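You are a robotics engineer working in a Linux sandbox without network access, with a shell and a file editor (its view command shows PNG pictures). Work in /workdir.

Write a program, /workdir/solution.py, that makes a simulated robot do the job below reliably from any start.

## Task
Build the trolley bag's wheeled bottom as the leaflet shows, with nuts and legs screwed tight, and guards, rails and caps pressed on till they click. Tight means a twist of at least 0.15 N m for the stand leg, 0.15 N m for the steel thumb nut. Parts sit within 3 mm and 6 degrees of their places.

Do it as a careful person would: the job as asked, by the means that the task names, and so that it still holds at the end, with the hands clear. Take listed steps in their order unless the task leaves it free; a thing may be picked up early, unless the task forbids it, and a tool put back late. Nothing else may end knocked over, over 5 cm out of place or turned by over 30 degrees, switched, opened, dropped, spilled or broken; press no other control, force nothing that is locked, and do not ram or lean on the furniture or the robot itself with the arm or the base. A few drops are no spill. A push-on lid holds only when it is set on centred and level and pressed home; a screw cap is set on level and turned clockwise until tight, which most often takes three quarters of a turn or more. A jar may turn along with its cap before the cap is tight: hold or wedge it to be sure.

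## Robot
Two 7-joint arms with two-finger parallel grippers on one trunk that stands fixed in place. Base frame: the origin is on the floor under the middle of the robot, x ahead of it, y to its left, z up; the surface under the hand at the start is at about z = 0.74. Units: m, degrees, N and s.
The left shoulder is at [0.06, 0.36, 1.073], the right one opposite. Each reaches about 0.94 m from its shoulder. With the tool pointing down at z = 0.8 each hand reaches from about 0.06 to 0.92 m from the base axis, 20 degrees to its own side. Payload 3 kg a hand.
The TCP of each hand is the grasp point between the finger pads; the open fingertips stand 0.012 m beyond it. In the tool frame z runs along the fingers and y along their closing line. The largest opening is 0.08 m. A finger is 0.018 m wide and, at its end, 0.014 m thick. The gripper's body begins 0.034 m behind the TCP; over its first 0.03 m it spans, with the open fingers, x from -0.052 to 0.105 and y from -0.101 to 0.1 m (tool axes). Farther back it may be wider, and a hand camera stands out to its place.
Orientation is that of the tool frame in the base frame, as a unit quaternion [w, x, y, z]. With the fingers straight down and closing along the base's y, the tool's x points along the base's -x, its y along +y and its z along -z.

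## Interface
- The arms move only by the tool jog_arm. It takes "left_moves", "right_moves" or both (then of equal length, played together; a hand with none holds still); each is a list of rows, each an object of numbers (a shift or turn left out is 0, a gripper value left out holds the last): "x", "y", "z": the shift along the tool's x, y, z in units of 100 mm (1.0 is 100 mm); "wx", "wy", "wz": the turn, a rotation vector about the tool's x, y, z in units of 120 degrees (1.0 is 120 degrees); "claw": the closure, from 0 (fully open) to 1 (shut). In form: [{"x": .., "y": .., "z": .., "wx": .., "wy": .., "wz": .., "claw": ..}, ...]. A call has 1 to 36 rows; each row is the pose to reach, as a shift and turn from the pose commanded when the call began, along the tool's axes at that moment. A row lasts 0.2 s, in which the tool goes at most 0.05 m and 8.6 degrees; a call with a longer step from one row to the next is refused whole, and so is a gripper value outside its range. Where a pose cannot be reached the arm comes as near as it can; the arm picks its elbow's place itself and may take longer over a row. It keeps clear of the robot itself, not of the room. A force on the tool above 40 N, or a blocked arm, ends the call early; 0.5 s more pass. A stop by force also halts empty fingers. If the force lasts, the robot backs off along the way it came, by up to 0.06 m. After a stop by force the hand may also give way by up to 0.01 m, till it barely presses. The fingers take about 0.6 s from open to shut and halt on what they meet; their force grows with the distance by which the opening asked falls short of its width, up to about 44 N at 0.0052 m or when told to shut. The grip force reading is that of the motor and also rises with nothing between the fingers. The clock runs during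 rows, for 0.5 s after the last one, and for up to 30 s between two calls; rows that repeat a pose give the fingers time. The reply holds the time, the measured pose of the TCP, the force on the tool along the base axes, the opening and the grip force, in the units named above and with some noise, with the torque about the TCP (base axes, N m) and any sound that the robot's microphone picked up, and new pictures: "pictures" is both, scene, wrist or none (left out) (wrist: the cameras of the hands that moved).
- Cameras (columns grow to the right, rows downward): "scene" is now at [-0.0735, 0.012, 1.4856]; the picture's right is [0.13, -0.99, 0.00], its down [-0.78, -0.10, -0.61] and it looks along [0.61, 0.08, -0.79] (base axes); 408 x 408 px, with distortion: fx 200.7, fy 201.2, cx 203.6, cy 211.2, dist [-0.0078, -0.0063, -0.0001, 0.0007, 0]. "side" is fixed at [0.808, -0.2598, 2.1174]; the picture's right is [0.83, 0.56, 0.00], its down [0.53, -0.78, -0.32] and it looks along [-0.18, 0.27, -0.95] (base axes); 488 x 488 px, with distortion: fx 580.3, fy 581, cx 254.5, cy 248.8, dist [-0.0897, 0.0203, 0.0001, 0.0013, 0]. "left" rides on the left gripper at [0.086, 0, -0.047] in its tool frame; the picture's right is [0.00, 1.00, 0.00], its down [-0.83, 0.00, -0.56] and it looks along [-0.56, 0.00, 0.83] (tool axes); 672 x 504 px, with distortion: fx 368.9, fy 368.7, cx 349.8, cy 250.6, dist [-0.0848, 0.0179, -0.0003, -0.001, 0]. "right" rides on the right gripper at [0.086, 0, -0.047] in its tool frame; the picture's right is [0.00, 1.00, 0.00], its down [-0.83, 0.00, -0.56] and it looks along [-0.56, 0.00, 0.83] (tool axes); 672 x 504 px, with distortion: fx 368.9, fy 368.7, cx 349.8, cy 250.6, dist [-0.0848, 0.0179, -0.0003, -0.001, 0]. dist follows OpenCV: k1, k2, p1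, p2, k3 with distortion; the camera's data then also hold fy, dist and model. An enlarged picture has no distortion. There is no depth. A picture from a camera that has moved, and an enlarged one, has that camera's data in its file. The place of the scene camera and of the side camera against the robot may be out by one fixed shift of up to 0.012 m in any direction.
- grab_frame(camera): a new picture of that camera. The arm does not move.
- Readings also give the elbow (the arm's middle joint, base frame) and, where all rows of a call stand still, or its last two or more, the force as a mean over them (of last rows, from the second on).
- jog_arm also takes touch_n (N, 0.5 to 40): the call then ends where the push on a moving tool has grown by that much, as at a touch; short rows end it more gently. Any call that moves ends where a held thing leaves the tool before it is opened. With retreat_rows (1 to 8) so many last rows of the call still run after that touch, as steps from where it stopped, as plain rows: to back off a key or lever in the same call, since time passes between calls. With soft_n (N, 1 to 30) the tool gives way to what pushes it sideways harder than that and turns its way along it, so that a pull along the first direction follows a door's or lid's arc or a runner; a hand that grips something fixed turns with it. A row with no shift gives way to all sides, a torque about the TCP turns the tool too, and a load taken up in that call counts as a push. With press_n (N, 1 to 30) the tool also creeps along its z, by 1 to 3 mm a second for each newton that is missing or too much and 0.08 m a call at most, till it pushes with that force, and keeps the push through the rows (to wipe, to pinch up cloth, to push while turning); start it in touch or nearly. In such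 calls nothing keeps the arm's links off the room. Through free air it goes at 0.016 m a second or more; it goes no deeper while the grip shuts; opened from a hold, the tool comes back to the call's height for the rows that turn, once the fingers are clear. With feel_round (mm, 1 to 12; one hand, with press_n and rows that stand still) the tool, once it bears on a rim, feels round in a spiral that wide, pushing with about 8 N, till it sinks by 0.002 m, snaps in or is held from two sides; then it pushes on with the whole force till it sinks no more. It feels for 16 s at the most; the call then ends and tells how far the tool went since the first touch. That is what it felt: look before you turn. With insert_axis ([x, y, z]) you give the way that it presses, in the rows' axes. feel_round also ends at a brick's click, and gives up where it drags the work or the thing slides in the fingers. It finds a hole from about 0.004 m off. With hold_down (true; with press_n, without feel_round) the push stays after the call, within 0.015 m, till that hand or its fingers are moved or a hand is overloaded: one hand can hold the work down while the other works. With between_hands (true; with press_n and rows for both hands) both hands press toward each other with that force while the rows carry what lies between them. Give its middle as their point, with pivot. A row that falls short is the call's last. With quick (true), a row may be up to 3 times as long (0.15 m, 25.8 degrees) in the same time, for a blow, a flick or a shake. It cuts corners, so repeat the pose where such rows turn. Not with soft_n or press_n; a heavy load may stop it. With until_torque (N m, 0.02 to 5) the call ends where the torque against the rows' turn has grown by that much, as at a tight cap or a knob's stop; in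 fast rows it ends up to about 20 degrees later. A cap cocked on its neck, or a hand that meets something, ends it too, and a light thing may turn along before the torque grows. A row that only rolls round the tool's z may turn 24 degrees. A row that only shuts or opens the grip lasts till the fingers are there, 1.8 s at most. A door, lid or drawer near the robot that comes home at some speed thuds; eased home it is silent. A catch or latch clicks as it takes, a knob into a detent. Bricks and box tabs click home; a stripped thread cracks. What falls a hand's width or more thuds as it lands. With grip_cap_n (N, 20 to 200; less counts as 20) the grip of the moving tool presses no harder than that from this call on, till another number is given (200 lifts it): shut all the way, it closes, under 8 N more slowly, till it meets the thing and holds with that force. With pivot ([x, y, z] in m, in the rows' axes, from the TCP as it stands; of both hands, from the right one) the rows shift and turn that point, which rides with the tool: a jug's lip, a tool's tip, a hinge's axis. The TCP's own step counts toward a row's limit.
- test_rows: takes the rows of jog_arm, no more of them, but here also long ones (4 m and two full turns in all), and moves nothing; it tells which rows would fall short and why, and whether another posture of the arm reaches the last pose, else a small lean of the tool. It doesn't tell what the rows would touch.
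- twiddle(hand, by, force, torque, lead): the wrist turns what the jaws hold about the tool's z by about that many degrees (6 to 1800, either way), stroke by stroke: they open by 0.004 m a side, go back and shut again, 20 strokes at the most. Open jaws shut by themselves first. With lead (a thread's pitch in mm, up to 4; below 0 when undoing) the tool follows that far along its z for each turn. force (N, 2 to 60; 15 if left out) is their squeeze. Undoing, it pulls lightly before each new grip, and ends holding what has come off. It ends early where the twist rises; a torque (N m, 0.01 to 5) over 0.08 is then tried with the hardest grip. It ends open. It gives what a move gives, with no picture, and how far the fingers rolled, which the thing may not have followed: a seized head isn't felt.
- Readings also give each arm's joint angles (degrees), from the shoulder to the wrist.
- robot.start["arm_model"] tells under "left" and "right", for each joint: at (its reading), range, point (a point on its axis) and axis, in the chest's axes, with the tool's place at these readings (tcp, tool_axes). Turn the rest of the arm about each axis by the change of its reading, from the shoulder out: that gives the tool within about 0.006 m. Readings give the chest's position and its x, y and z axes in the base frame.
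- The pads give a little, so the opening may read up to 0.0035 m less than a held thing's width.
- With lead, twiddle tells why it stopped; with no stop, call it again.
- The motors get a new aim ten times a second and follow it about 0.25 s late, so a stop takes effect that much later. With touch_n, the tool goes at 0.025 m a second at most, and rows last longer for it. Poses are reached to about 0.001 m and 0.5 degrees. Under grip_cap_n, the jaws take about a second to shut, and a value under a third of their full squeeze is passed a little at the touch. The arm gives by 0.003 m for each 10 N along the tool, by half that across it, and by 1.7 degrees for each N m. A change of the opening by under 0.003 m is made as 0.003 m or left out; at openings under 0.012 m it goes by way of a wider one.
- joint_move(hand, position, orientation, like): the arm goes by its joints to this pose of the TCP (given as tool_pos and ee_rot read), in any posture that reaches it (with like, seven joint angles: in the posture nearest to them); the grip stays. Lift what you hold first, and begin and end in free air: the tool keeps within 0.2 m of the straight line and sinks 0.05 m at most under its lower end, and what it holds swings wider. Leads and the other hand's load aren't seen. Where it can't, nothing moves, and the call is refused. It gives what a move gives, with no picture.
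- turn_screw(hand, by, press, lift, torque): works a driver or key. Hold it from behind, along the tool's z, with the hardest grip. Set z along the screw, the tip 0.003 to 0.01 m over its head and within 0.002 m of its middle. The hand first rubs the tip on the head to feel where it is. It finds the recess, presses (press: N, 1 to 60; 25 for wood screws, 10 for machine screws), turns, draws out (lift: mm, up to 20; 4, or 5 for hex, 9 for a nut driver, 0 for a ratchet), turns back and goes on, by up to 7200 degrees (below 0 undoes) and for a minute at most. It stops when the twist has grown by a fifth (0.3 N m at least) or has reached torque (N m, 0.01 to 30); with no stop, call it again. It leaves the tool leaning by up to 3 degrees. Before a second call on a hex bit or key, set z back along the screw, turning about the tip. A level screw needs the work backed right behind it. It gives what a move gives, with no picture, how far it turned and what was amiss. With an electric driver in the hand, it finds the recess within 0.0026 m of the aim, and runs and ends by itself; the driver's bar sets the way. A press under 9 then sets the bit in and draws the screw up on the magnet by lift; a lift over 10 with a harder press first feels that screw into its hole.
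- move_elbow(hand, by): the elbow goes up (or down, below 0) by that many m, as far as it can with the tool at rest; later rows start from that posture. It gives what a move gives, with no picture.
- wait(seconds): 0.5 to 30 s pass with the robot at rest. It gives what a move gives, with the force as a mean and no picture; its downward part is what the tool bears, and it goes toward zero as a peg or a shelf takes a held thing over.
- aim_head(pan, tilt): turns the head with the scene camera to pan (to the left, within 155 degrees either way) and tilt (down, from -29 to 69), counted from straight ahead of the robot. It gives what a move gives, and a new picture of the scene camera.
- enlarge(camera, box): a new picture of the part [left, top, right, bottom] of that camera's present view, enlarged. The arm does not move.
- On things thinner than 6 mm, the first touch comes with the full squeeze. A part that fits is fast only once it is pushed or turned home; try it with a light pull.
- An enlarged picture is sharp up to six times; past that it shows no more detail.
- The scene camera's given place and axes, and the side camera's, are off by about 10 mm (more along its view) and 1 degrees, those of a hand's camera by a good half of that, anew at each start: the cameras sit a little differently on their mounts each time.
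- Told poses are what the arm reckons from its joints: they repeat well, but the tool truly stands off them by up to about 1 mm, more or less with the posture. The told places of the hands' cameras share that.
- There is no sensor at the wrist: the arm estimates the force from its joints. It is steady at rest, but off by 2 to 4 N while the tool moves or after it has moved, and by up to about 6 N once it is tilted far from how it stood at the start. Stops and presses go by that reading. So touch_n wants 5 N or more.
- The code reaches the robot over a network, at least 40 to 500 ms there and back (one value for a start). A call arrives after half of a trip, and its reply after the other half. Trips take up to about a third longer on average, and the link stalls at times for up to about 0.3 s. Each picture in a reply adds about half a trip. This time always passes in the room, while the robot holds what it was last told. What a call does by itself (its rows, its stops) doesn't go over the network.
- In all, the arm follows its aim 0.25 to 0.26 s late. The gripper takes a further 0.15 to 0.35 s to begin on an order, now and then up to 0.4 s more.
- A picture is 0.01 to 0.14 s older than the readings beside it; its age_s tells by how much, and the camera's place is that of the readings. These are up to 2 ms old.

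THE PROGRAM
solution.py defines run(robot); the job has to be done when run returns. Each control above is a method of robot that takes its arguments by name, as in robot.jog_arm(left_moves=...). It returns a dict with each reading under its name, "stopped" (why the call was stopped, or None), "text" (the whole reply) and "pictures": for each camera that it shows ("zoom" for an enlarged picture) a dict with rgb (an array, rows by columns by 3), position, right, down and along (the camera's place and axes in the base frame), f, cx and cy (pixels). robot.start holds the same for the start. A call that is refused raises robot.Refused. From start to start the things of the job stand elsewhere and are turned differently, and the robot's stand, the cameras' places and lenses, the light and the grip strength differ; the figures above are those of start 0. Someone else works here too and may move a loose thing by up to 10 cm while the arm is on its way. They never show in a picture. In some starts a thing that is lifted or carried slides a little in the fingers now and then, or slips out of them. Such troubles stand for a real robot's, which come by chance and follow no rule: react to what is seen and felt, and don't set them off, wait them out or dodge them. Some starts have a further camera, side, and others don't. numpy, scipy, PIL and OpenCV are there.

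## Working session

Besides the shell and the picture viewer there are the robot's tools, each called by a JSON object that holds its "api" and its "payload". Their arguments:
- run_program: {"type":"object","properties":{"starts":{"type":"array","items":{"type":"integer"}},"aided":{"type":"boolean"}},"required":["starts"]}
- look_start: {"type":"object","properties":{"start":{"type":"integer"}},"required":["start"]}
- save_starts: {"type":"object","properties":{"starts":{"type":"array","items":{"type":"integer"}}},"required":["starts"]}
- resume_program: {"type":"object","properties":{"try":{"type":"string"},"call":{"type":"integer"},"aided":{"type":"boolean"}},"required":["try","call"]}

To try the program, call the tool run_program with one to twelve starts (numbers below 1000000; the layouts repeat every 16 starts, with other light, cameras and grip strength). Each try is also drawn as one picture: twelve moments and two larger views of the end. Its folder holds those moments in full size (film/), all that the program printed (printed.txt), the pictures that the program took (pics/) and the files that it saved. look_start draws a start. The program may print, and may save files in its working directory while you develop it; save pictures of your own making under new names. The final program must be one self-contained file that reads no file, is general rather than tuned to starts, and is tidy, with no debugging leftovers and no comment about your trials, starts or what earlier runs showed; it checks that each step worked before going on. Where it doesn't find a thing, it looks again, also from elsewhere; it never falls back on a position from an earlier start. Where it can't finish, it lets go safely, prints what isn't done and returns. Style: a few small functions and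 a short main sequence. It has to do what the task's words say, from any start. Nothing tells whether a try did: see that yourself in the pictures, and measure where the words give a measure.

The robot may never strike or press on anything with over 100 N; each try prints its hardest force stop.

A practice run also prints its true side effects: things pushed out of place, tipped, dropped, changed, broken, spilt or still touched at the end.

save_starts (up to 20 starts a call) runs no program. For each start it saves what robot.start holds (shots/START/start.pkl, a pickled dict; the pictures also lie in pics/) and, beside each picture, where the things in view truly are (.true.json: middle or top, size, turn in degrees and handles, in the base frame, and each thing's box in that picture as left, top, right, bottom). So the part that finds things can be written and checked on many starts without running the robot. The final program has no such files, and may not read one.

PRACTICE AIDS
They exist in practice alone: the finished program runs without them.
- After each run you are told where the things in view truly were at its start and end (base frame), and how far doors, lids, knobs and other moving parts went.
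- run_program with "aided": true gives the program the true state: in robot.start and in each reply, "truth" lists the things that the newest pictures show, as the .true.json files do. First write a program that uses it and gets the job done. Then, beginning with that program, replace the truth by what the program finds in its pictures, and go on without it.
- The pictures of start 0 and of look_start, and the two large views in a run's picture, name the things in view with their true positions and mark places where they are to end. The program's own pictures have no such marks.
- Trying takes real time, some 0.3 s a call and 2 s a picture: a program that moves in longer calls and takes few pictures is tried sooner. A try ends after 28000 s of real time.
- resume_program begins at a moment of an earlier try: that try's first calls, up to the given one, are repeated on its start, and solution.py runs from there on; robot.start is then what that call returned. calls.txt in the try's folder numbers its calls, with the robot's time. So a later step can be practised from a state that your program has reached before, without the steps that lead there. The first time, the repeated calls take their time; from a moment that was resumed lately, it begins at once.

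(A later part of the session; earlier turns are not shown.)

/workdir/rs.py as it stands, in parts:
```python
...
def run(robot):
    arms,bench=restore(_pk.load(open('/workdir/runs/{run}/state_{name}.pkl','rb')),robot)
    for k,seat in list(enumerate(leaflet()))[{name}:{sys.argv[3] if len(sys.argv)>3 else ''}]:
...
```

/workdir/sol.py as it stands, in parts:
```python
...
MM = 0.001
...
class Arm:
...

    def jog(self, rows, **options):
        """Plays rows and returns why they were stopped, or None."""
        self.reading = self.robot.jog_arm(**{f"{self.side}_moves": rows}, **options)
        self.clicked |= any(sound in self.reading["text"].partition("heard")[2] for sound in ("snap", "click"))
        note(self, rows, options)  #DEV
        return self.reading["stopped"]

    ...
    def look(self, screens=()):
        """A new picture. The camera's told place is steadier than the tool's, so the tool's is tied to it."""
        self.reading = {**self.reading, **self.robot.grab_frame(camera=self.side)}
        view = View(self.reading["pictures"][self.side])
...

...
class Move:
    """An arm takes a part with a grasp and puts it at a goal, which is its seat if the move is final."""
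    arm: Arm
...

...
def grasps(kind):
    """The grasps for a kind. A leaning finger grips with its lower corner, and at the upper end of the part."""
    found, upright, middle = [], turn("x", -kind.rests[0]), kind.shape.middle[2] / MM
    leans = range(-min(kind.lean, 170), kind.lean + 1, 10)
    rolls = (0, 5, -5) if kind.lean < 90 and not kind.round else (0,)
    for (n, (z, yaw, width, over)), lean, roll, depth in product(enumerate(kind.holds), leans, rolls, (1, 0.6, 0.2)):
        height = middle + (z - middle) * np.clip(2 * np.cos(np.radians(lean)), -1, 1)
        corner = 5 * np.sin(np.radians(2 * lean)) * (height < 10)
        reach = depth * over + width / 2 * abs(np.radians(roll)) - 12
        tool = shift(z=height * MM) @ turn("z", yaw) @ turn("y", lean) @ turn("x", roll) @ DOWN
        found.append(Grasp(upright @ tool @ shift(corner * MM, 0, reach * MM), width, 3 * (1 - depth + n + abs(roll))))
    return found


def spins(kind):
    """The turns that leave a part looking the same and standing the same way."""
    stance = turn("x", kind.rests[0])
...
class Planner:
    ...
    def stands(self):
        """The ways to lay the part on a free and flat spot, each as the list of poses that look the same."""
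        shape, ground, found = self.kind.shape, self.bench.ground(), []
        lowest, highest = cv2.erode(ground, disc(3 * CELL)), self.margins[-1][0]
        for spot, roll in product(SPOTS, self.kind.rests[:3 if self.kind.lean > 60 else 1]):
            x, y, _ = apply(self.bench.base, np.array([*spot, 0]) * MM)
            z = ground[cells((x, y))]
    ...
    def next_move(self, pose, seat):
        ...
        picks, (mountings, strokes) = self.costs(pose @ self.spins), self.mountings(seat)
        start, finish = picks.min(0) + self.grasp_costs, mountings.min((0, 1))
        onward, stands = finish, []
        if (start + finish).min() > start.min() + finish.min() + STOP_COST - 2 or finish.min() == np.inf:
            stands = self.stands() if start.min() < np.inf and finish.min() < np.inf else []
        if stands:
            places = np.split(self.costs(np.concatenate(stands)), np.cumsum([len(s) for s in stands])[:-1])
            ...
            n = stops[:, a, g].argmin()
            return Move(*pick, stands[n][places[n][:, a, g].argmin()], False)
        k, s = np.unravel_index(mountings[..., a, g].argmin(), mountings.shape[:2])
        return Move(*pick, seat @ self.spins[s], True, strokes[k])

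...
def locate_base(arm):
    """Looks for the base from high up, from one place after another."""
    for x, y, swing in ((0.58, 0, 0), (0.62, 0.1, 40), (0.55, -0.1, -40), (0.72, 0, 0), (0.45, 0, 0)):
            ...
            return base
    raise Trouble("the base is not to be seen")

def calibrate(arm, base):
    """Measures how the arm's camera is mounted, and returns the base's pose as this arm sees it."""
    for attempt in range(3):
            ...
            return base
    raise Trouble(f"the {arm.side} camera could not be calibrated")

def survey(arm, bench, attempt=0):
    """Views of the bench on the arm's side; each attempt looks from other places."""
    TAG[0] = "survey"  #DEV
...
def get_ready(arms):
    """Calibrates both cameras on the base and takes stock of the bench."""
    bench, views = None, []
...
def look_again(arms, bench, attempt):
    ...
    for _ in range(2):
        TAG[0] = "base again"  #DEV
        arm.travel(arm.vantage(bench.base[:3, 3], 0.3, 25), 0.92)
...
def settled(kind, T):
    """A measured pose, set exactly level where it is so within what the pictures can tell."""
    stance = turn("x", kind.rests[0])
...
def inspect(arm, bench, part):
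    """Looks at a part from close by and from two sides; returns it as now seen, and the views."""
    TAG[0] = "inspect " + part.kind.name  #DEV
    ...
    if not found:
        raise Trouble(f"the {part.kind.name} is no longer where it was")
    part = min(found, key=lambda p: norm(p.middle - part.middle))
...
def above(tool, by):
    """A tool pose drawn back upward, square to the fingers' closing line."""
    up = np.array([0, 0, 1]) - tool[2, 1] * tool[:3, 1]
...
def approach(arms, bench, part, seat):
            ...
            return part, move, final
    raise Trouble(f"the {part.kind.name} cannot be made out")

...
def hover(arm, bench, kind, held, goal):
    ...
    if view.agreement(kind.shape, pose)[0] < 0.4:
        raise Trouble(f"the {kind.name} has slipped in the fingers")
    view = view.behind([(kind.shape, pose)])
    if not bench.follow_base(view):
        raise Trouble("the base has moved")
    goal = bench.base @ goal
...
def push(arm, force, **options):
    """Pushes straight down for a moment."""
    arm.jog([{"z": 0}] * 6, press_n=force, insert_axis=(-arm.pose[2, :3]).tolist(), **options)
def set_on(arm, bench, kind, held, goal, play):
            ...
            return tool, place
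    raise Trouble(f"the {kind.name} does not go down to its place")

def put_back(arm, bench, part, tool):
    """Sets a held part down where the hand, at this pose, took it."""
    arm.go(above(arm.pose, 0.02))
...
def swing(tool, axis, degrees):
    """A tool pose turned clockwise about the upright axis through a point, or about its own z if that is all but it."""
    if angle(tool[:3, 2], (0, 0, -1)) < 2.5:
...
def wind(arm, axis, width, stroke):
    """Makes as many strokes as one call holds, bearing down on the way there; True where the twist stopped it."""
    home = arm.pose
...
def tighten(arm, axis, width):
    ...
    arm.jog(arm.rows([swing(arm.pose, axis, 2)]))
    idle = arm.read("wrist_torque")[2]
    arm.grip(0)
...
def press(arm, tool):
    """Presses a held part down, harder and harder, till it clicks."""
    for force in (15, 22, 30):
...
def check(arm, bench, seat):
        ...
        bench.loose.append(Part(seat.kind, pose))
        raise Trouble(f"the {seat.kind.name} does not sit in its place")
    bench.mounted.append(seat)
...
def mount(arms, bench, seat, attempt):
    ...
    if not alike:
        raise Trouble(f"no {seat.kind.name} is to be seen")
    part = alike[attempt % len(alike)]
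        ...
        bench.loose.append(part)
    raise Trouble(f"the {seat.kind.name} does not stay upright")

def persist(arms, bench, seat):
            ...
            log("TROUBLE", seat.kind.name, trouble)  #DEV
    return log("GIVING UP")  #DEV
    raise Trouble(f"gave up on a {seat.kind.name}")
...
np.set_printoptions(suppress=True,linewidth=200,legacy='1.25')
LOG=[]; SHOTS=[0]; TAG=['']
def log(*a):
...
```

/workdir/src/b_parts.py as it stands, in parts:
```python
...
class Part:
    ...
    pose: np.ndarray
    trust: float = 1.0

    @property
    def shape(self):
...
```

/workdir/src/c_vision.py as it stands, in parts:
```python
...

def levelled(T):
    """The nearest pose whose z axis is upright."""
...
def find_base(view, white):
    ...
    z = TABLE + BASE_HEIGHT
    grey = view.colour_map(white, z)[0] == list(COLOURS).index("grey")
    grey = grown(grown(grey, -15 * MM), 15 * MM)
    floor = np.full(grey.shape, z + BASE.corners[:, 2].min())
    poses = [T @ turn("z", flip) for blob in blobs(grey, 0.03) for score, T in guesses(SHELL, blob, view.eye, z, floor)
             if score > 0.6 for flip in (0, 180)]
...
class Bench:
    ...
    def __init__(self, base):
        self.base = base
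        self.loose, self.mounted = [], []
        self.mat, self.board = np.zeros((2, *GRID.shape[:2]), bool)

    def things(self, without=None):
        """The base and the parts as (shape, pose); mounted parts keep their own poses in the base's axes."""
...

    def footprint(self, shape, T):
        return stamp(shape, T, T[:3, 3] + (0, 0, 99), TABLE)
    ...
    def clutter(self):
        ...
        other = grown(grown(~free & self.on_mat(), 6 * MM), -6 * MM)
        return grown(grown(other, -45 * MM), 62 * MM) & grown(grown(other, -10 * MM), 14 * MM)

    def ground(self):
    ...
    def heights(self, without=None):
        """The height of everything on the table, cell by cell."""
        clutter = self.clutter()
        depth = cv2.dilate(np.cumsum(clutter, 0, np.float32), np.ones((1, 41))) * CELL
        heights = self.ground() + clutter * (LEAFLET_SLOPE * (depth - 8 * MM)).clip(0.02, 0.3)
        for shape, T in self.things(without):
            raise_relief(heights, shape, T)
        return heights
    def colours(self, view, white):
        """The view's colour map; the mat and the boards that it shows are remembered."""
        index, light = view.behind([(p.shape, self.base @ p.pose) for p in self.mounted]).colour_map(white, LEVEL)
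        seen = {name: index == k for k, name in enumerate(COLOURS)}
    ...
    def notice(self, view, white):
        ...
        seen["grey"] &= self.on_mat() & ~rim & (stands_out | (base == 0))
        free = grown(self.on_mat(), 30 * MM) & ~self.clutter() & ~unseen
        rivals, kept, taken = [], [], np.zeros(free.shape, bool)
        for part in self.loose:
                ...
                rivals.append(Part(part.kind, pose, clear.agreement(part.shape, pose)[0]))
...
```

View /workdir/v/a.png

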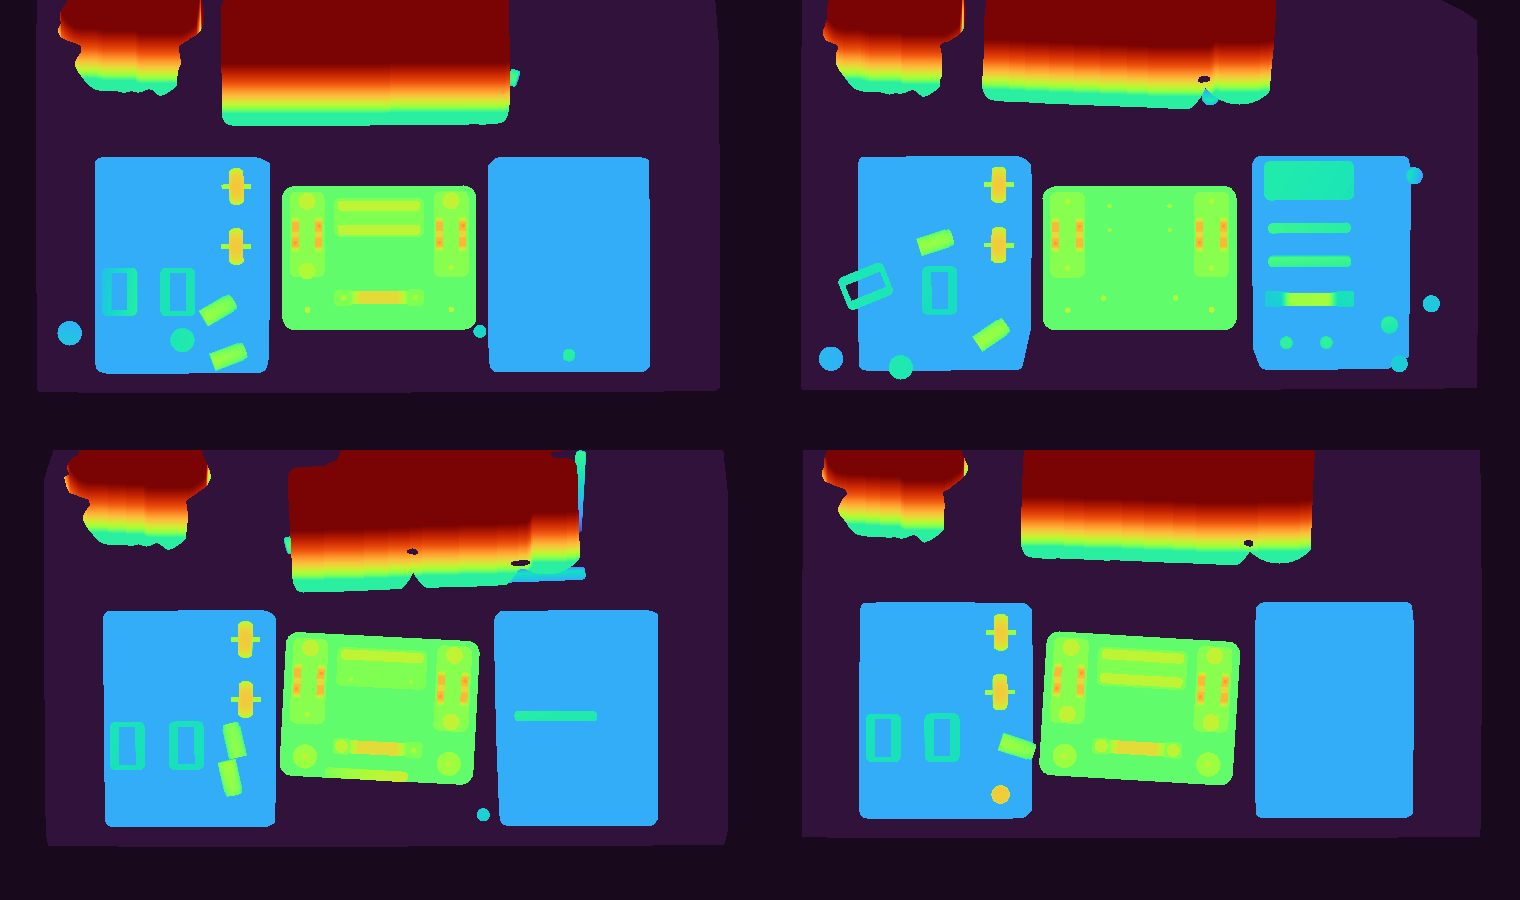

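```bash
cd /workdir && python3 - <<'E'
def sub(s,a,b,cnt=1):
    assert s.count(a)>=1,a
    return s.replace(a,b) if cnt==0 else s.replace(a,b,cnt)
s=open('src/e_plan.py').read()
a=s.index('    found, upright, middle'); b=s.index('def spins')
s=s[:a]+'''    found, upright, middle = [], turn("x", -kind.rests[0]), kind.shape.middle[2] / MM
    leans = range(-min(kind.lean, 170), kind.lean + 1, 10)
    rolls = (0, 5, -5) if kind.lean < 90 and not kind.round else (0,)
    for (n, (z, yaw, width, over)), lean, roll in product(enumerate(kind.holds), leans, rolls):
        height = middle + (z - middle) * np.clip(2 * np.cos(np.radians(lean)), -1, 1)
        corner = 5 * np.sin(np.radians(2 * lean)) * (height < 10)
        tool = upright @ shift(z=height * MM) @ turn("z", yaw) @ turn("y", lean) @ turn("x", roll) @ DOWN
        depths = [(over, 0), (0.6 * over, 1.2), (0.2 * over, 2.4)] + [(3.3 - z, 7)] * (3.3 < z < 7 and lean % 180 == 0)
        found += [Grasp(tool @ shift(corner * MM, 0, (depth + width / 2 * abs(np.radians(roll)) - 12) * MM),
                        width, cost + 3 * n + 2 * abs(roll)) for depth, cost in depths]
    return found


'''+s[b:]
s=sub(s,'''        shape, ground, found = self.kind.shape, self.bench.ground(), []
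        lowest, highest = cv2.erode(ground, disc(3 * CELL)), self.margins[-1][0]
''','''        shape, ground, found = self.kind.shape, self.bench.ground(), []
        firm = grown(self.bench.on_mat(), -20 * MM)
        lowest, highest = cv2.erode(ground * firm, disc(3 * CELL)), self.margins[-1][0]
''')
s=sub(s,'''        start, finish = picks.min(0) + self.grasp_costs, mountings.min((0, 1))
        onward, stands = finish, []
        if (start + finish).min() > start.min() + finish.min() + STOP_COST - 2 or finish.min() == np.inf:
            stands = self.stands() if start.min() < np.inf and finish.min() < np.inf else []
        if stands:''','''        start, finish = picks.min(0) + self.grasp_costs, mountings.min((0, 1)) + 2 * self.grasp_costs
        onward = finish
        stands = self.stands() if (start + finish).min() > start.min() + finish.min() + STOP_COST else []
        if stands:''')
open('src/e_plan.py','w').write(s)

s=open('src/c_vision.py').read()
s=sub(s,'''def levelled(T):''','''def support(view, shape, T):
    """A view's agreement with a pose, allowing for the millimetre by which the camera's told place may be off."""
    return view.agreement(shape, fit(shape, T, [view], (1, 1, 1, 0, 0, 0), (3, 2)))[0]


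def best_fit(shape, starts, view, spread, reaches=WIDE, axes=None):
    """The best of the fits from several starts, and its agreement; the first start is favoured."""
    poses = [fit(shape, T, [view], spread, reaches, axes) for T in starts]
    shares = np.array([view.agreement(shape, T)[0] for T in poses])
    k = np.argmax(shares + 0.06 * (np.arange(len(poses)) == 0))
    return poses[k], shares[k]


def levelled(T):''')
s=sub(s,'''    grey = view.colour_map(white, z)[0] == list(COLOURS).index("grey")
    grey = grown(grown(grey, -15 * MM), 15 * MM)
    floor = np.full(grey.shape, z + BASE.corners[:, 2].min())
    poses = [T @ turn("z", flip) for blob in blobs(grey, 0.03) for''','''    mask = grown(grown(view.colour_map(white, z)[0] > list(COLOURS).index("board"), -15 * MM), 15 * MM)
    floor = np.full(mask.shape, z + BASE.corners[:, 2].min())
    poses = [T @ turn("z", flip) for blob in blobs(mask, 0.03) for''')
a=s.index('    def things(self'); b=s.index('    def footprint')
s=s[:a]+'''    def built(self):
        """The base and the mounted parts as (shape, pose); the latter keep their own poses in the base's axes."""
        return [(BASE, self.base)] + [(p.shape, self.base @ p.pose) for p in self.mounted]

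    def things(self, without=None):
        return self.built() + [(p.shape, p.pose) for p in self.loose if p is not without]

    def missing(self, kind):
        return sum(p.kind is kind for p in leaflet()) - sum(p.kind is kind for p in self.mounted)

    def put_base(self, base):
        self.base = shift(z=TABLE + BASE_HEIGHT - base[2, 3]) @ levelled(base)

    def follow_base(self, view):
        """Measures the base's pose again, since it lies loose; False where the view does not bear it out."""
        view, spread = view.behind(self.built()[1:]), (2, 2, 0.5, 0.1, 0.1, 1)
        base, share = best_fit(BASE, [self.base], view, spread)
        if share < 0.65 and view.agreement(BASE, base)[1] > 100:
            turned = [about(view.tool[:3, 3], turn("z", a)) @ self.base for a in (0, -3, 3, -6, 6, -10)]
            base, share = best_fit(BASE, turned + [view.slide(BASE, T, 40) for T in turned], view, spread)
        log("base", (untwist(inv(self.base) @ base) * (1e3, 1e3, 1e3, 57, 57, 57)).round(1), np.round(view.agreement(BASE, base), 2))  #DEV
        record("base", SHELL, self.base, [view])  #DEV
        if share > 0.5:
            self.put_base(base)
        return share > 0.5 or view.agreement(BASE, base)[1] < 100

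    def gap(self, seat, view):
        """How many mm above its seat a view shows a part to stand; None where it does not stand there."""
        lifts = [shift(z=z * MM) for z in np.linspace(0, seat.kind.lead, 4)]
        self.follow_base(view.behind([(seat.shape, lift @ self.base @ seat.pose) for lift in lifts[::3]]))
        place, view = self.base @ seat.pose, view.behind(self.built())
        pose, share = best_fit(seat.shape, [lift @ place for lift in lifts], view, (0.3, 0.3, 2, 0.5, 0.5, 0.5), WIDE[2:])
        off = (pose - place)[:3, 3] / MM
        record("check", seat.kind, pose, [view])  #DEV
        log("gap", seat.kind.name, off.round(1), (untwist(inv(place) @ pose)[3:] * 57).round(1), np.round(view.agreement(seat.shape, pose), 2))  #DEV
        upright = norm(untwist(inv(place) @ pose)[3:]) < np.radians(5)
        return off[2] if share > 0.45 and norm(off[:2]) < 2.5 and upright and off[2] > -2.5 else None

    def notice_stray(self, seat, view):
        """Looks for a part that has missed its seat and lies near it, where colours may not tell it apart."""
        view, place = view.behind(self.built()), self.base @ seat.pose
        starts = [view.slide(seat.shape, shift(z=z * MM) @ place, 90) for z in (0, seat.kind.lead / 2, seat.kind.lead)]
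        pose, share = best_fit(seat.shape, starts, view, (5, 5, 3, 10, 10, 10))
        log("stray", seat.kind.name, ((pose - place)[:3, 3] * 1e3).round(1), round(share, 2))  #DEV
        if share > 0.5 and all(norm(p.pose[:3, 3] - pose[:3, 3]) > 0.01 for p in self.loose):
            self.loose.append(Part(seat.kind, pose, share))

'''+s[b:]
s=sub(s,'''        self.base = base
        self.loose''','''        self.put_base(base)
        self.loose''')
s=sub(s,'''        return grown(grown(other, -45 * MM), 62 * MM) & grown(grown(other, -10 * MM), 14 * MM)
''','''        large = grown(grown(other, -45 * MM), 62 * MM) & grown(grown(other, -10 * MM), 14 * MM)
        return np.any([np.zeros_like(large), *map(hull, blobs(large, 0))], 0)
''')
s=sub(s,'view.behind([(p.shape, self.base @ p.pose) for p in self.mounted]).colour_map','view.behind(self.built()[1:]).colour_map')
s=sub(s,'''        free = grown(self.on_mat(), 30 * MM) & ~self.clutter() & ~unseen
''','''        clutter = self.clutter()
        for blob in blobs(~(seen["mat"] | seen["board"] | unseen | grown(base, 10 * MM)), 0.003):
            clutter |= blob & (clutter[blob].mean() > 0.3)
        free = grown(self.on_mat(), 30 * MM) & ~grown(clutter, 4 * MM) & ~unseen
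''')
s=sub(s,'''        for colour in sorted({k.colour for k in KINDS.values()}):
            alike = [k for k in KINDS.values() if k.colour == colour]
''','''        wanted = [k for k in KINDS.values() if self.missing(k)]
        for colour in sorted({k.colour for k in wanted}):
            alike = [k for k in wanted if k.colour == colour]
''')
s=sub(s,'''        self.loose = kept''','''        ranked = [sorted((p for p in kept if p.kind is k), key=lambda p: -p.trust) for k in wanted]
        self.loose = [p for parts in ranked for n, p in enumerate(parts) if n < self.missing(p.kind) or p.trust > 0.55]''')
open('src/c_vision.py','w').write(s)

s=open('src/d_motion.py').read()
s=sub(s,'''        self.reading = self.robot.jog_arm(**{f"{self.side}_moves": rows}, **options)
        self.clicked |= any(sound in self.reading["text"].partition("heard")[2] for sound in ("snap", "click"))
''','''        self.call(self.robot.jog_arm, **{f"{self.side}_moves": rows}, **options)
''')
s=sub(s,'''    def jog(self, rows''','''    def call(self, control, **arguments):
        self.reading = {**self.reading, **control(**arguments)}
        self.clicked |= any(sound in self.reading["text"].partition("heard")[2] for sound in ("snap", "click"))

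    def jog(self, rows''')
s=sub(s,'self.reading = {**self.reading, **self.robot.grab_frame(camera=self.side)}','self.call(self.robot.grab_frame, camera=self.side)')
s=s.rstrip()+'\n'
open('src/d_motion.py','w').write(s)
E
cat > src/f_job.py <<'E'


# ---------------------------------------------------------------- getting ready

ATTEMPTS = 4


def floor(bench, poses, load=()):
    """The height of the hand that clears everything at these poses; load: points of a held part, in the tool's axes."""
    points = np.vstack([hand_points(80), *load])
    heights = cv2.dilate(bench.heights(), disc(12 * MM))
    return 0.02 + max((heights[cells(p)] - p[:, 2]).max() for p in (apply(T, points) - (0, 0, T[2, 3]) for T in poses))


def fly(arm, bench, T, load=()):
    """Goes to T, no higher than it takes to clear everything."""
    arm.travel(T, min(1.05, floor(bench, [arm.pose, *arm.line(arm.pose, T, 0.02)], load)))


def look_at(arm, bench, target, distance, pitch):
    """A view of the target, taken with open fingers from a place clear of everything."""
    T = arm.vantage(target, distance, pitch)
    fly(arm, bench, shift(z=max(0, floor(bench, [T]) - T[2, 3])) @ T)
    if arm.opening < 0.079:
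        arm.grip(0.08)
    return arm.look()


def nearest(arms, point):
    return min(arms, key=lambda arm: norm(arm.shoulder - point))


def locate_base(arm):
    """Looks for the base from high up, from one place after another."""
    for x, y, swing in ((0.58, 0, 0), (0.62, 0.1, 40), (0.55, -0.1, -40), (0.72, 0, 0), (0.45, 0, 0)):
        arm.travel(arm.vantage(np.array([x, y, TABLE]), 0.55, 20, swing), 1.0)
        view = arm.look()
        base = find_base(view, mat_colour(view))
        if base is not None:
            return base
    raise Trouble("the base is not to be seen")


def calibrate(arm, base):
    """Measures how the arm's camera is mounted, and returns the base's pose as this arm sees it."""
    for attempt in range(3):
        TAG[0] = "cal"  #DEV
        base = locate_base(arm) if attempt or base is None else base
        views = []
        for distance, pitch, swing in ((0.3, 25, 0), (0.3, 25, -70), (0.19, 10, 70), (0.24, -15, 0)):
            target = base[:3, 3] + (-0.02, 0.02 * arm.sign, 0)
            arm.travel(arm.vantage(target, distance, pitch, swing * arm.sign), 0.88)
            views.append(arm.look())
        error, base = hand_eye(views, base)
        for view in views:
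            view.pose = view.told @ error
        log("cal", arm.side, untwist(error).round(4), base[:3, 3].round(4), [round(v.agreement(BASE, base)[0], 2) for v in views])  #DEV
        if min(support(view, BASE, base) for view in views) > 0.5:
            arm.mount_error, arm.white = error, mat_colour(views[0])
            return base
    raise Trouble(f"the {arm.side} camera could not be calibrated")


def survey(arm, bench, attempt=0):
    """Views of the bench on the arm's side; each attempt looks from other places."""
    TAG[0] = "survey"  #DEV
    views = []
    offset = 0.025 * min(attempt, 3) * np.array([np.cos(2.4 * attempt), np.sin(2.4 * attempt)])
    spots = [(0.1, 0.02), (0.09, 0.3), (-0.1, 0.3)] + [(-0.12, 0.05)] * (attempt > 0) + [(0, 0.5)] * (attempt > 1)
    for x, y in spots + offset:
        views.append(look_at(arm, bench, bench.base[:3, 3] + (x, y * arm.sign, -0.02), 0.36, 25))
        bench.colours(views[-1], arm.white)
    return views


def get_ready(arms):
    """Calibrates both cameras on the base and takes stock of the bench."""
    bench, views = None, []
    for arm in arms:
        base = calibrate(arm, bench and bench.base)
        bench = bench or Bench(base)
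        arm.frame = shift(*(bench.base - base)[:3, 3].clip(-6 * MM, 6 * MM))
        views += [(view, arm.white) for view in survey(arm, bench)]
    for view, white in views:
        bench.notice(view, white)
    log([(p.kind.name, round(p.trust, 2), round(tilt(p.kind, p.pose))) for p in bench.loose])  #DEV
    return bench


def find_base_again(arm, bench):
    TAG[0] = "base again"  #DEV
    for _ in range(3):
        if bench.follow_base(look_at(arm, bench, bench.base[:3, 3], 0.3, 25)):
            return
        base = locate_base(arm)
        bench.put_base(min(base, base @ turn("z", 180), key=lambda T: norm(T - bench.base)))
    raise Trouble("the base cannot be made out")


def look_round(arms, bench, attempt):
    """Finds the loose parts anew."""
    for arm in sorted(arms, key=lambda arm: arm.parked):
        for view in survey(arm, bench, attempt):
            bench.notice(view, arm.white)
    log([(p.kind.name, round(p.trust, 2), round(tilt(p.kind, p.pose))) for p in bench.loose])  #DEV


# ---------------------------------------------------------------- taking and setting

def settled(kind, T):
    """A measured pose, set exactly level where it is so within what the pictures can tell."""
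    stance = turn("x", kind.rests[0])
    if kind.name == "nut" and T[2, 2] < 0:
        T = T @ about(kind.shape.middle, turn("x", 180))
    T = tidied(kind, T)
    if kind.name == "wheel":
        T = T if T[2, 1] > 0 else T @ turn("z", 180)
    level = levelled(T @ inv(stance)) @ stance
    level = shift(*apply(T, kind.shape.middle) - apply(level, kind.shape.middle)) @ level
    return level if abs(apply(T - level, kind.shape.corners)[:, 2]).max() < 2.3 * MM else T


def measure(bench, part, views):
    """Fits a part's pose to several views, all of which have to show it there; it may also lie rolled over."""
    views, shape = [view.behind(bench.near(part)) for view in views], part.shape
    rolls = [0] + [180] * (180 in part.kind.rests) + [90, 270] * (shape is RAIL)
    starts = [part.pose @ about(shape.middle, turn("x", roll)) for roll in rolls]
    fits = [Part(part.kind, fit(shape, T, views, (3, 3, 3, 5, 5, 5), WIDE[2:])) for T in starts]
    pose = max(fits, key=lambda p: merit(p, views)).pose
    part.trust = min(support(view, shape, pose) for view in views)
    log("measure", part.kind.name, (apply(pose, shape.middle) * 1e3).round(1), round(tilt(part.kind, settled(part.kind, pose)), 1), round(tilt(part.kind, tidied(part.kind, pose)), 1), [round(support(v, shape, pose), 2) for v in views], [round(merit(p, views)) for p in fits])  #DEV
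    record("measure", part.kind, pose, views)  #DEV
    if part.trust < 0.42:
        bench.loose.remove(part)
        raise Trouble(f"the {part.kind.name} is not where it was seen")
    part.pose = settled(part.kind, pose)


def inspect(arm, bench, part):
    """Looks at a part from close by and from two sides; returns it as now seen, and the views."""
    TAG[0] = "inspect " + part.kind.name  #DEV
    views = [look_at(arm, bench, part.middle, 0.2, 22)]
    bench.notice(views[0], arm.white)
    found = [p for p in bench.loose if p.kind is part.kind and norm(p.middle - part.middle) < 0.03]
    if not found:
        raise Trouble(f"the {part.kind.name} is no longer where it was")
    part = min(found, key=lambda p: norm(p.middle - part.middle))
    views.append(look_at(arm, bench, part.middle, 0.17, -8))
    measure(bench, part, views)
    return part, views


def above(tool, by):
    """A tool pose drawn back upward, square to the fingers' closing line."""
    return shift(*by * unit(np.array([0, 0, 1]) - tool[2, 1] * tool[:3, 1])) @ tool


def approach(arms, bench, part, seat, attempt):
    """Brings a hand over a part, having measured it; returns the part and its next move."""
    arm = nearest(arms, part.middle)
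    part, views = inspect(arm, bench, part)
    for _ in range(3):
        planned = part.pose
        move = Planner(arms, bench, part, attempt).next_move(planned, bench.base @ seat.pose)
        if not move:
            raise Trouble(f"there is no way to bring the {part.kind.name} to its place")
        log("plan", move.arm.side, move.final, move.arm.angles(planned @ move.spin @ move.grasp.tool).round(), move.arm.angles(bench.base @ move.goal @ move.grasp.tool).round(), (move.goal[:3, 3] * 1e3).round(), round(tilt(part.kind, move.goal)), move.grasp.cost, move.stroke)  #DEV
        if move.arm is not arm:
            arm, views = move.arm, [look_at(move.arm, bench, part.middle, 0.2, 15)]
        tool = planned @ move.spin @ move.grasp.tool
        fly(arm, bench, above(tool, 0.05))
        TAG[0] = "over " + part.kind.name  #DEV
        views.append(arm.look())
        measure(bench, part, views)
        move.spin = min(spins(part.kind), key=lambda s: norm(part.pose @ s @ move.grasp.tool - tool))
        if norm(untwist(inv(tool) @ part.pose @ move.spin @ move.grasp.tool)[3:]) < np.radians(10):
            return part, move
    raise Trouble(f"the {part.kind.name} cannot be made out")


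def close_on(arm, tool, width):
    """Lets the open fingers down to a pose and shuts them on a thing of this width in mm."""
    if abs(arm.opening / MM - width - 7) > 2:
        arm.grip((width + 7) * MM)
    arm.go(above(tool, 0.024))
    arm.settle(above(tool, 0.024))
    arm.go(tool, step=4 * MM, touch_n=9)
    if norm(arm.pose[:3, 3] - tool[:3, 3]) > 2.5 * MM:
        raise Trouble("the fingers do not get down to the part")
    miss = untwist(inv(arm.pose) @ tool)
    arm.grip(0)
    log("taken", round(arm.opening / MM - width, 1), (miss * (1e3, 1e3, 1e3, 57, 57, 57)).round(1))  #DEV
    if not arm.holds(width):
        raise Trouble("the fingers have missed the part")
    return miss


def release(arm, width):
    """Opens the fingers just enough, and rises."""
    arm.grip(max(width * MM, arm.opening * (arm.opening > (width + 8) * MM)) + 7 * MM)
    clear = above(arm.pose, 0.035)
    arm.go(clear)
    if arm.pose[2, 3] < clear[2, 3] - 3 * MM:
        arm.go(clear)


def in_hand(view, kind, held):
    """A held part's pose in the tool's axes, measured again. Small shifts along the line of sight count less."""
    expected = view.tool @ held
    starts = [expected, view.slide(kind.shape, expected, 30, view.tool[:3, 1])]
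    pose, share = best_fit(kind.shape, starts, view, (1.5, 0.3, 1.5, 0.6, 2, 0.3), axes=view.tool)
    slip = untwist(inv(view.tool) @ pose @ inv(held))
    record("hover", kind, pose, [view])  #DEV
    log("held", kind.name, (slip * (1e3, 1e3, 1e3, 57, 57, 57)).round(1), np.round(view.agreement(kind.shape, pose), 2))  #DEV
    if share < 0.4 or norm(slip[:3]) > 5 * MM or norm(slip[3:]) > np.radians(10):
        raise Trouble(f"the {kind.name} has slipped in the fingers")
    return shift(-0.6 * slip[0].clip(-MM, MM)) @ twist(slip) @ held


def hover(bench, kind, move, held):
    """Carries a part to above its goal and looks again at both; returns how it is held, and where it has to go."""
    arm = move.arm
    arm.go(above(arm.pose, 0.02))
    fly(arm, bench, shift(z=(kind.lead + 22) * MM) @ bench.base @ move.goal @ inv(held), apply(held, kind.shape.points))
    TAG[0] = "hover " + kind.name  #DEV
    view = arm.look()
    held = in_hand(view, kind, held)
    view = view.behind([(kind.shape, view.tool @ held)])
    if not bench.follow_base(view) and move.final:
        raise Trouble("the base has moved")
    goal = bench.base @ move.goal
    for shape, cradle in bench.built():
        if shape is CRADLE and norm((cradle - goal)[:2, 3]) < 5 * MM:
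            seen = view.behind([(s, T) for s, T in bench.built() if s in (NUT, WHEEL)])
            host = fit(CRADLE, cradle, [seen], (0.5, 0.5, 0.2, 0.05, 0.05, 0.5))
            log("host", (untwist(inv(cradle) @ host) * (1e3, 1e3, 1e3, 57, 57, 57)).round(1), np.round(seen.agreement(CRADLE, host), 2))  #DEV
            goal = host @ inv(cradle) @ goal
    return held, goal


def lower(arm, tool, lead):
    """Lets the hand down to a pose, from lead mm above it, till it bears; returns by how many mm it falls short."""
    start = shift(z=(lead + 3) * MM) @ tool
    arm.go(start)
    arm.settle(start)
    arm.go(shift(z=tool[2, 3] - arm.pose[2, 3] - 4 * MM) @ arm.pose, step=1.5 * MM, touch_n=7)
    log("lowered", ((arm.pose[:3, 3] - tool[:3, 3]) * 1e3).round(1))  #DEV
    return (arm.pose[2, 3] - tool[2, 3]) / MM


def push(arm, force, **options):
    """Pushes straight down for a moment."""
    arm.jog([{"z": 0}] * 6, press_n=force, insert_axis=(-arm.pose[2, :3]).tolist(), **options)


def set_on(bench, kind, move, held):
    """Lowers a held part to its goal, feeling for the pins where it has to; returns the part's pose."""
    play = {"screw": kind.lead + 2, "click": 3}.get(move.final and kind.finish, 2.5 + kind.drop)
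    for _ in range(3):
        held, place = hover(bench, kind, move, held)
        tool = place @ inv(held)
        short = lower(move.arm, tool, kind.lead)
        if short > play and move.final and kind.finish != "screw":
            push(move.arm, 12, feel_round=3)
            short = (move.arm.pose[2, 3] - tool[2, 3]) / MM
            log("felt", ((move.arm.pose[:3, 3] - tool[:3, 3]) * 1e3).round(1))  #DEV
        if short <= play or move.arm.clicked:
            return place
    raise Trouble(f"the {kind.name} does not go down to its place")


def put_back(arm, bench, part, tool):
    """Sets a held part down where the hand, at this pose, took it."""
    arm.go(above(arm.pose, 0.02))
    fly(arm, bench, shift(z=0.03) @ tool, apply(inv(tool) @ part.pose, part.shape.points))
    lower(arm, tool, 20)
    bench.loose.append(part)


# ---------------------------------------------------------------- fastening

def swing(tool, axis, degrees):
    """A tool pose turned clockwise about the upright axis through a point, or about its own z if that is all but it."""
    if angle(tool[:3, 2], (0, 0, -1)) < 2.5:
        return tool @ turn("z", degrees)
    return about(axis, turn("z", -degrees)) @ tool


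def stroke_poses(tool, axis, stroke):
    steps = int(np.ceil(stroke / (20 if angle(tool[:3, 2], (0, 0, -1)) < 2.5 else 8.4)))
    return [swing(tool, axis, a) for a in np.linspace(0, stroke, steps + 1)]


def wind(move, axis):
    """Makes as many strokes as one call holds, bearing down on the way there; True where the twist stopped it."""
    there = stroke_poses(move.arm.pose, axis, move.stroke)
    rows = move.arm.rows([shift(z=-2 * MM) @ T for T in (*there, there[-1])] + there[::-1] + there[:1])
    rows[len(there)]["claw"], rows[-1]["claw"] = 1 - (move.grasp.width + 6) / 80, 1
    return bool(move.arm.jog(rows * (36 // len(rows)), until_torque=0.25))


def tighten(bench, seat, move, axis):
    """Turns on in small steps. The part is tight once it forces the fingers apart or takes the base along."""
    arm, idle = move.arm, move.arm.read("wrist_torque")[2]

    def base_heading():
        bench.follow_base(arm.look([(seat.shape, bench.base @ seat.pose)]))
        return heading(bench.base)

    TAG[0] = "tighten"  #DEV
    arm.jog(arm.rows([shift(z=-2 * MM) @ arm.pose]))
    start, narrowest = base_heading(), arm.opening
    trace = []  #DEV
    for step in range(1, int(min(move.stroke, 60) / 3) + 1):
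        arm.jog(arm.rows([swing(arm.pose, axis, 3)]))
        narrowest = min(narrowest, arm.opening)
        trace.append(f"{(arm.read('wrist_torque')[2] - idle) * 100:.0f}/{arm.opening * 1e4 % 100:.0f}")  #DEV
        if arm.opening > narrowest + 0.15 * MM:
            log("tight by opening", *trace)  #DEV
            return True
        if (step % 4 == 0 or arm.read("wrist_torque")[2] > idle + 0.2) and (start - base_heading() + 180) % 360 > 181.3:
            log("tight by base", round(start - heading(bench.base), 1), *trace)  #DEV
            return True
    log("not tight", round(start - heading(bench.base), 1), *trace)  #DEV
    return False


def screw(bench, seat, move):
    """Turns a part that stands on its thread till it is tight, and looks at it between the turns."""
    arm, width, gaps, wound, stopped = move.arm, move.grasp.width, [], False, False
    while len(gaps) < 30:
        TAG[0] = "screw"  #DEV
        gaps.append(bench.gap(seat, arm.look()))
        if gaps[-1] is None:
            raise Trouble(f"the {seat.kind.name} is not on its thread")
        place = bench.base @ move.goal
        try:
            close_on(arm, shift(z=1.5 * MM) @ place @ move.grasp.tool, width)
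            wound = not (wound and gaps[-1] < (3 if stopped else 1.3))
            if wound:
                stopped = any(wind(move, place[:3, 3]) for _ in range(int(np.clip(gaps[-1] / 1.2, 1, 3))))
            elif tighten(bench, seat, move, place[:3, 3]):
                return
        finally:
            release(arm, width)
    raise Trouble(f"the {seat.kind.name} does not get tight")


def press(arm):
    """Presses a held part down, harder and harder, till it clicks."""
    for force in (15, 22, 30):
        if not arm.clicked:
            push(arm, force)
            log("pressed", force, arm.clicked, (arm.pose[:3, 3] * 1e3).round(1))  #DEV
    if not arm.clicked:
        raise Trouble("the part does not click home")


# ---------------------------------------------------------------- the job

def transfer(bench, part, seat, move):
    """Carries out a move and lets go; on its seat the part is first pressed home or started on its thread."""
    arm, kind, grasp = move.arm, part.kind, move.grasp
    try:
        miss = close_on(arm, part.pose @ move.spin @ grasp.tool, grasp.width)
        bench.loose.remove(part)
        origin, arm.clicked = arm.pose, False
        try:
            place = set_on(bench, kind, move, twist(miss * (1, 0, 1, 0, 1, 0)) @ inv(grasp.tool))
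        except Trouble:
            if arm.opening > 4 * MM:
                put_back(arm, bench, part, origin)
            raise
        if move.final and kind.finish == "screw":
            arm.jog(arm.rows(stroke_poses(shift(z=-MM) @ arm.pose, place[:3, 3], move.stroke)), until_torque=0.35)
        if move.final and kind.finish == "click":
            press(arm)
            seat.fast = True
    finally:
        release(arm, grasp.width)
    return Part(kind, place)


def bring(arms, bench, seat, attempt):
    """Brings a loose part to its seat, by way of other places where it has to be turned over or passed on."""
    alike = [p for p in bench.loose if p.kind is seat.kind]
    if not alike:
        raise Trouble(f"no {seat.kind.name} is to be seen")
    alike.sort(key=lambda p: -p.trust - 0.2 * (norm(p.middle - bench.base[:3, 3]) < 0.17))
    part = alike[attempt // 2 % len(alike)]
    for _ in range(7):
        part, move = approach(arms, bench, part, seat, attempt)
        part = transfer(bench, part, seat, move)
        if move.final:
            return move
        bench.loose.append(part)
    raise Trouble(f"the {seat.kind.name} does not stay upright")


def resume(arms, bench, seat, attempt):
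    """Takes stock after a failed step; returns a move for going on where the part is on its seat, else None."""
    arm = nearest(arms, (bench.base @ seat.pose)[:3, 3])
    find_base_again(arm, bench)
    TAG[0] = "seat"  #DEV
    view = look_at(arm, bench, apply(bench.base @ seat.pose, seat.shape.middle), 0.17, 15 * (attempt % 3))
    gap, place = bench.gap(seat, view), bench.base @ seat.pose
    there = gap is not None and {"screw": True, "click": False, "": gap < 2.5}[seat.kind.finish]
    if not (there or seat.fast):
        bench.notice_stray(seat, view)
        return look_round(arms, bench, attempt)
    bench.loose = [p for p in bench.loose if norm(p.middle - apply(place, seat.shape.middle)) > 0.015]
    move = Planner(arms, bench, seat, attempt).next_move(place, place)
    if not (move and move.final):
        raise Trouble(f"there is no way to get at the {seat.kind.name}")
    fly(move.arm, bench, above(bench.base @ move.goal @ move.grasp.tool, 0.04), apply(inv(move.grasp.tool), seat.shape.points))
    return move


def mount(arms, bench, seat, attempt):
    """Puts a part on its seat and fastens it; it counts as mounted only where it is then seen there."""
    move = attempt and resume(arms, bench, seat, attempt) or bring(arms, bench, seat, attempt)
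    if seat.kind.finish == "screw" and not seat.fast:
        screw(bench, seat, move)
        seat.fast = True
    TAG[0] = "check " + seat.kind.name  #DEV
    gap = bench.gap(seat, move.arm.look())
    if gap is None or gap > 2.5:
        seat.fast &= seat.kind.finish == "click"
        raise Trouble(f"the {seat.kind.name} does not sit in its place")
    bench.mounted.append(seat)


def within_reach(arms, bench):
    """The base's pose, drawn toward the robot as far as it takes for an upright hand to reach every nut."""
    for pull in np.arange(0, 0.08, 0.005):
        base = shift(-pull) @ bench.base
        tools = np.array([tool_pose(apply(base, np.array([x, y, 20]) * MM), 0) for x, y in CRADLE_STUDS])
        if np.min([arm.strain(tools) for arm in arms], 0).max() < 0.75:
            break
    return base


def slide_base(arms, bench, target, attempt):
    """Draws the base across the mat by one of its cradles, unless it is near the target already."""
    def arrived():
        return norm((bench.base - target)[:3, 3]) < 12 * MM and abs(heading(inv(target) @ bench.base)) < 10

    if attempt:
        find_base_again(min(arms, key=lambda arm: arm.parked), bench)
    if arrived():
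        return
    TAG[0] = "slide"  #DEV
    grips = [p.pose @ shift(z=0.028) @ DOWN for p in bench.mounted if p.shape is CRADLE]
    arm, grip = min(product(arms, grips), key=lambda c: c[0].strain(np.array([bench.base, target]) @ c[1]).max())
    fly(arm, bench, above(bench.base @ grip, 0.05))
    if not bench.follow_base(arm.look()):
        raise Trouble("the base has moved")
    try:
        close_on(arm, bench.base @ grip, 45)
        arm.go(shift(z=arm.pose[2, 3] - (target @ grip)[2, 3]) @ target @ grip, step=4 * MM, touch_n=15)
        bench.put_base(arm.pose @ inv(grip))
    finally:
        release(arm, 45)
    find_base_again(arm, bench)
    if not arrived():
        raise Trouble("the base does not slide into place")


def persist(step, *arguments):
    """Carries out a step, and begins it again where it fails."""
    for attempt in range(ATTEMPTS):
        try:
            return step(*arguments, attempt)
        except Trouble as trouble:
            print(f"Trying again: {trouble}.")
            log("TROUBLE", trouble)  #DEV
    return log("GIVING UP")  #DEV
    raise Trouble("a step keeps failing")


def build(arms, bench, todo):
    """Mounts the parts in the leaflet's order. For the screwing, the base is drawn within reach if need be."""
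    home = bench.base
    home = HOME.setdefault(0, home)  #DEV
    while todo:
        dump(20 - len(todo), arms, bench, home=home)  #DEV
        kind = todo[0].kind
        if kind.name == "nut" and bench.missing(kind) == 4:
            persist(slide_base, arms, bench, within_reach(arms, bench))
        if kind.name == "wheel" and bench.missing(kind) == 2:
            persist(slide_base, arms, bench, home)
        persist(mount, arms, bench, todo[0])
        todo.pop(0)


def run(robot):
    arms = [Arm(robot, "right"), Arm(robot, "left")]
    arms[0].other, arms[1].other = arms[::-1]
    todo = leaflet()
    try:
        build(arms, get_ready(arms), todo)
    except (Trouble, robot.Refused) as trouble:
        print(f"Stopped, as {trouble}. Not done: {', '.join(seat.kind.name for seat in todo)}.")
    for arm in arms:
        arm.park()
E
python3 - <<'E'
s=open('/workdir/src/b_parts.py').read()
s=s.replace("    trust: float = 1.0\n","    trust: float = 1.0\n    fast: bool = False  # whether it has clicked home or been screwed tight\n")
open('/workdir/src/b_parts.py','w').write(s)
s=open('/workdir/src/e_plan.py').read()
s=s.replace('"""An arm takes a part with a grasp and puts it at a goal, which is its seat if the move is final."""','"""An arm takes a part and puts it at a goal, given in the base\'s axes; that is its seat if the move is final."""')
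s=s.replace("return Move(*pick, stands[n][places[n][:, a, g].argmin()], False)","return Move(*pick, inv(self.bench.base) @ stands[n][places[n][:, a, g].argmin()], False)")
s=s.replace("return Move(*pick, seat @ self.spins[s], True, strokes[k])","return Move(*pick, inv(self.bench.base) @ seat @ self.spins[s], True, strokes[k])")
open('/workdir/src/e_plan.py','w').write(s)
s=open('/workdir/src/z_dev.py').read()
s=s.replace("TAG=['']","TAG=['']; HOME={}")
open('/workdir/src/z_dev.py','w').write(s)
s=open('/workdir/t27.py').read()
s=s.replace("T1=m.goal@m.grasp.tool","m.goal=b.base@m.goal; T1=m.goal@m.grasp.tool")
open('/workdir/t27.py','w').write(s)
s=open('/workdir/rs.py').read()
a=s.index("    arms,bench=restore"); b=s.index("''')\nos")
s=s[:a]+"""    d=_pk.load(open('/workdir/runs/{run}/state_{name}.pkl','rb')); arms,bench=restore(d,robot); HOME[0]=d.get('home',bench.base)
    class Todo(list):
        def __bool__(self): return len(self)>20-{sys.argv[3] if len(sys.argv)>3 else 20}
    todo=Todo(leaflet()[{name}:]); build(arms,bench,todo); dump(20-len(todo),arms,bench,home=HOME[0])
    for arm in arms: arm.park()
"""+s[b:]
open('/workdir/rs.py','w').write(s)
E
python3 build.py && python3 -m pyflakes sol.py 2>&1 | head; python3 t27.py 8:10 6:6 6:2 | cut -c1-150; cat t15.py
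```

```text
python3.13: No module named pyflakes
8 10 cap [ 486. -217.  754.] 0
      cost 1.9 direct 1.9 start 0.0 finish 1.9 0
   right True pick [15. -0.  0.] place [90. -0.  0.] [-58.  54.  11.] tilt 0 gc 0 0 0.4s
8 10 cap [522. -83. 748.] 178
      cost 58.5 direct inf start 7.2 finish 1.9 549
   right False pick [44. -1.  2.] place [60. -0. -0.] [-90.  70.   6.] tilt 180 gc 7 0 3.7s
      cost 41.2 direct inf start 0.0 finish 1.9 549
   right False pick [150.  60.   0.] place [ 45. -30.  -0.] [-90. -70.   9.] tilt 90 gc 2.4 0 3.8s
      cost 21.8 direct inf start 0.1 finish 1.9 549
   left False pick [-135.  -30.    0.] place [-120.   60.    0.] [ -42. -130.    6.] tilt 0 gc 2.4 0 3.7s
      cost 1.9 direct 1.9 start 0.0 finish 1.9 0
   right True pick [30. -0.  0.] place [90. -0.  0.] [-58.  54.  11.] tilt 0 gc 0 0 0.4s
6 6 kick plate [ 845. -132.  756.] 0
      cost inf direct inf start inf finish 1.3 0
   NONE
6 2 nut [ 853. -290.  746.] 26
      cost inf direct inf start inf finish 5.4 0
   NONE
6 2 nut [ 571. -268.  746.] 0
      cost 22.5 direct inf start 7.0 finish 5.4 430
   right False pick [ 7. -0.  0.] place [45. -0.  0.] [-150.  -50.  -22.] tilt 0 gc 7 0 1.7s
      cost 5.4 direct 5.4 start 0.0 finish 5.4 0
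   left True pick [-30.  -0.   0.] place [30. -0.  0.] [ 87. 108.  11.] tilt 0 gc 0 60 0.3s
6 2 nut [ 661. -316.  745.] 0
      cost 15.9 direct inf start 0.4 finish 5.4 430
   right False pick [55. -0.  0.] place [45. -0.  0.] [-150.  -50.  -22.] tilt 0 gc 0 0 1.7s
      cost 5.4 direct 5.4 start 0.0 finish 5.4 0
   left True pick [-30.  -0.   0.] place [30. -0.  0.] [ 87. 108.  11.] tilt 0 gc 0 60 0.3s
6 2 nut [ 629. -253.  753.] 0
      cost 15.5 direct inf start 0.0 finish 5.4 430
   right False pick [ 5. -0.  0.] place [45. -0.  0.] [-150.  -50.  -22.] tilt 0 gc 0 0 1.7s
      cost 5.4 direct 5.4 start 0.0 finish 5.4 0
   left True pick [-30.  -0.   0.] place [30. -0.  0.] [ 87. 108.  11.] tilt 0 gc 0 60 0.3s
from sol import *
import sys,glob,pickle,json,time
cal=pickle.load(open('cal9b.pkl','rb'))
ims=[]
for s in map(int,sys.argv[1:]):
    b=None; VV=[]
    for side in ('right','left'):
        E,base=cal[s,side]
        if b is None: b=Bench(levelled(base)); b.base[2,3]=TABLE+BASE_HEIGHT
        F=shift(*b.base[:3,3]-base[:3,3])
        V=[v for v in map(reload,sorted(glob.glob(f'runs/009_start{s}/p0*.pkl'))) if v.p['side']==side and v.p['tag'] in('survey','high')]
        for v in V: v.told=F@v.told; v.screens=[(fingers(0.08,.5),v.told@inv(CAMERA))]; v.pose=v.told@E; v.white=mat_colour(v)
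        VV+=V
    for v in VV: b.colours(v,v.white)
    t=time.time()
    for v in VV:
        if v.p['tag']=='survey': b.notice(v,v.white)
    from collections import Counter
    print(s,round(time.time()-t),Counter(p.kind.name for p in b.loose))
    print([(p.kind.name,round(p.trust,2),round(tilt(p.kind,p.pose))) for p in b.loose])
    h=b.heights(); im=cv2.applyColorMap(((h-TABLE)*3000).clip(0,255).astype(np.uint8),cv2.COLORMAP_JET); im[~b.on_mat()]//=2
    for p in b.loose: i,j=cells(p.middle); cv2.putText(im,p.kind.name[:5],(int(j),int(i)),0,.4,(255,255,255))
    ims.append(im[60:620,120:1000])
cv2.imwrite('v/a.png',np.vstack([np.hstack(ims[k:k+2]) for k in range(0,len(ims),2)]))
```

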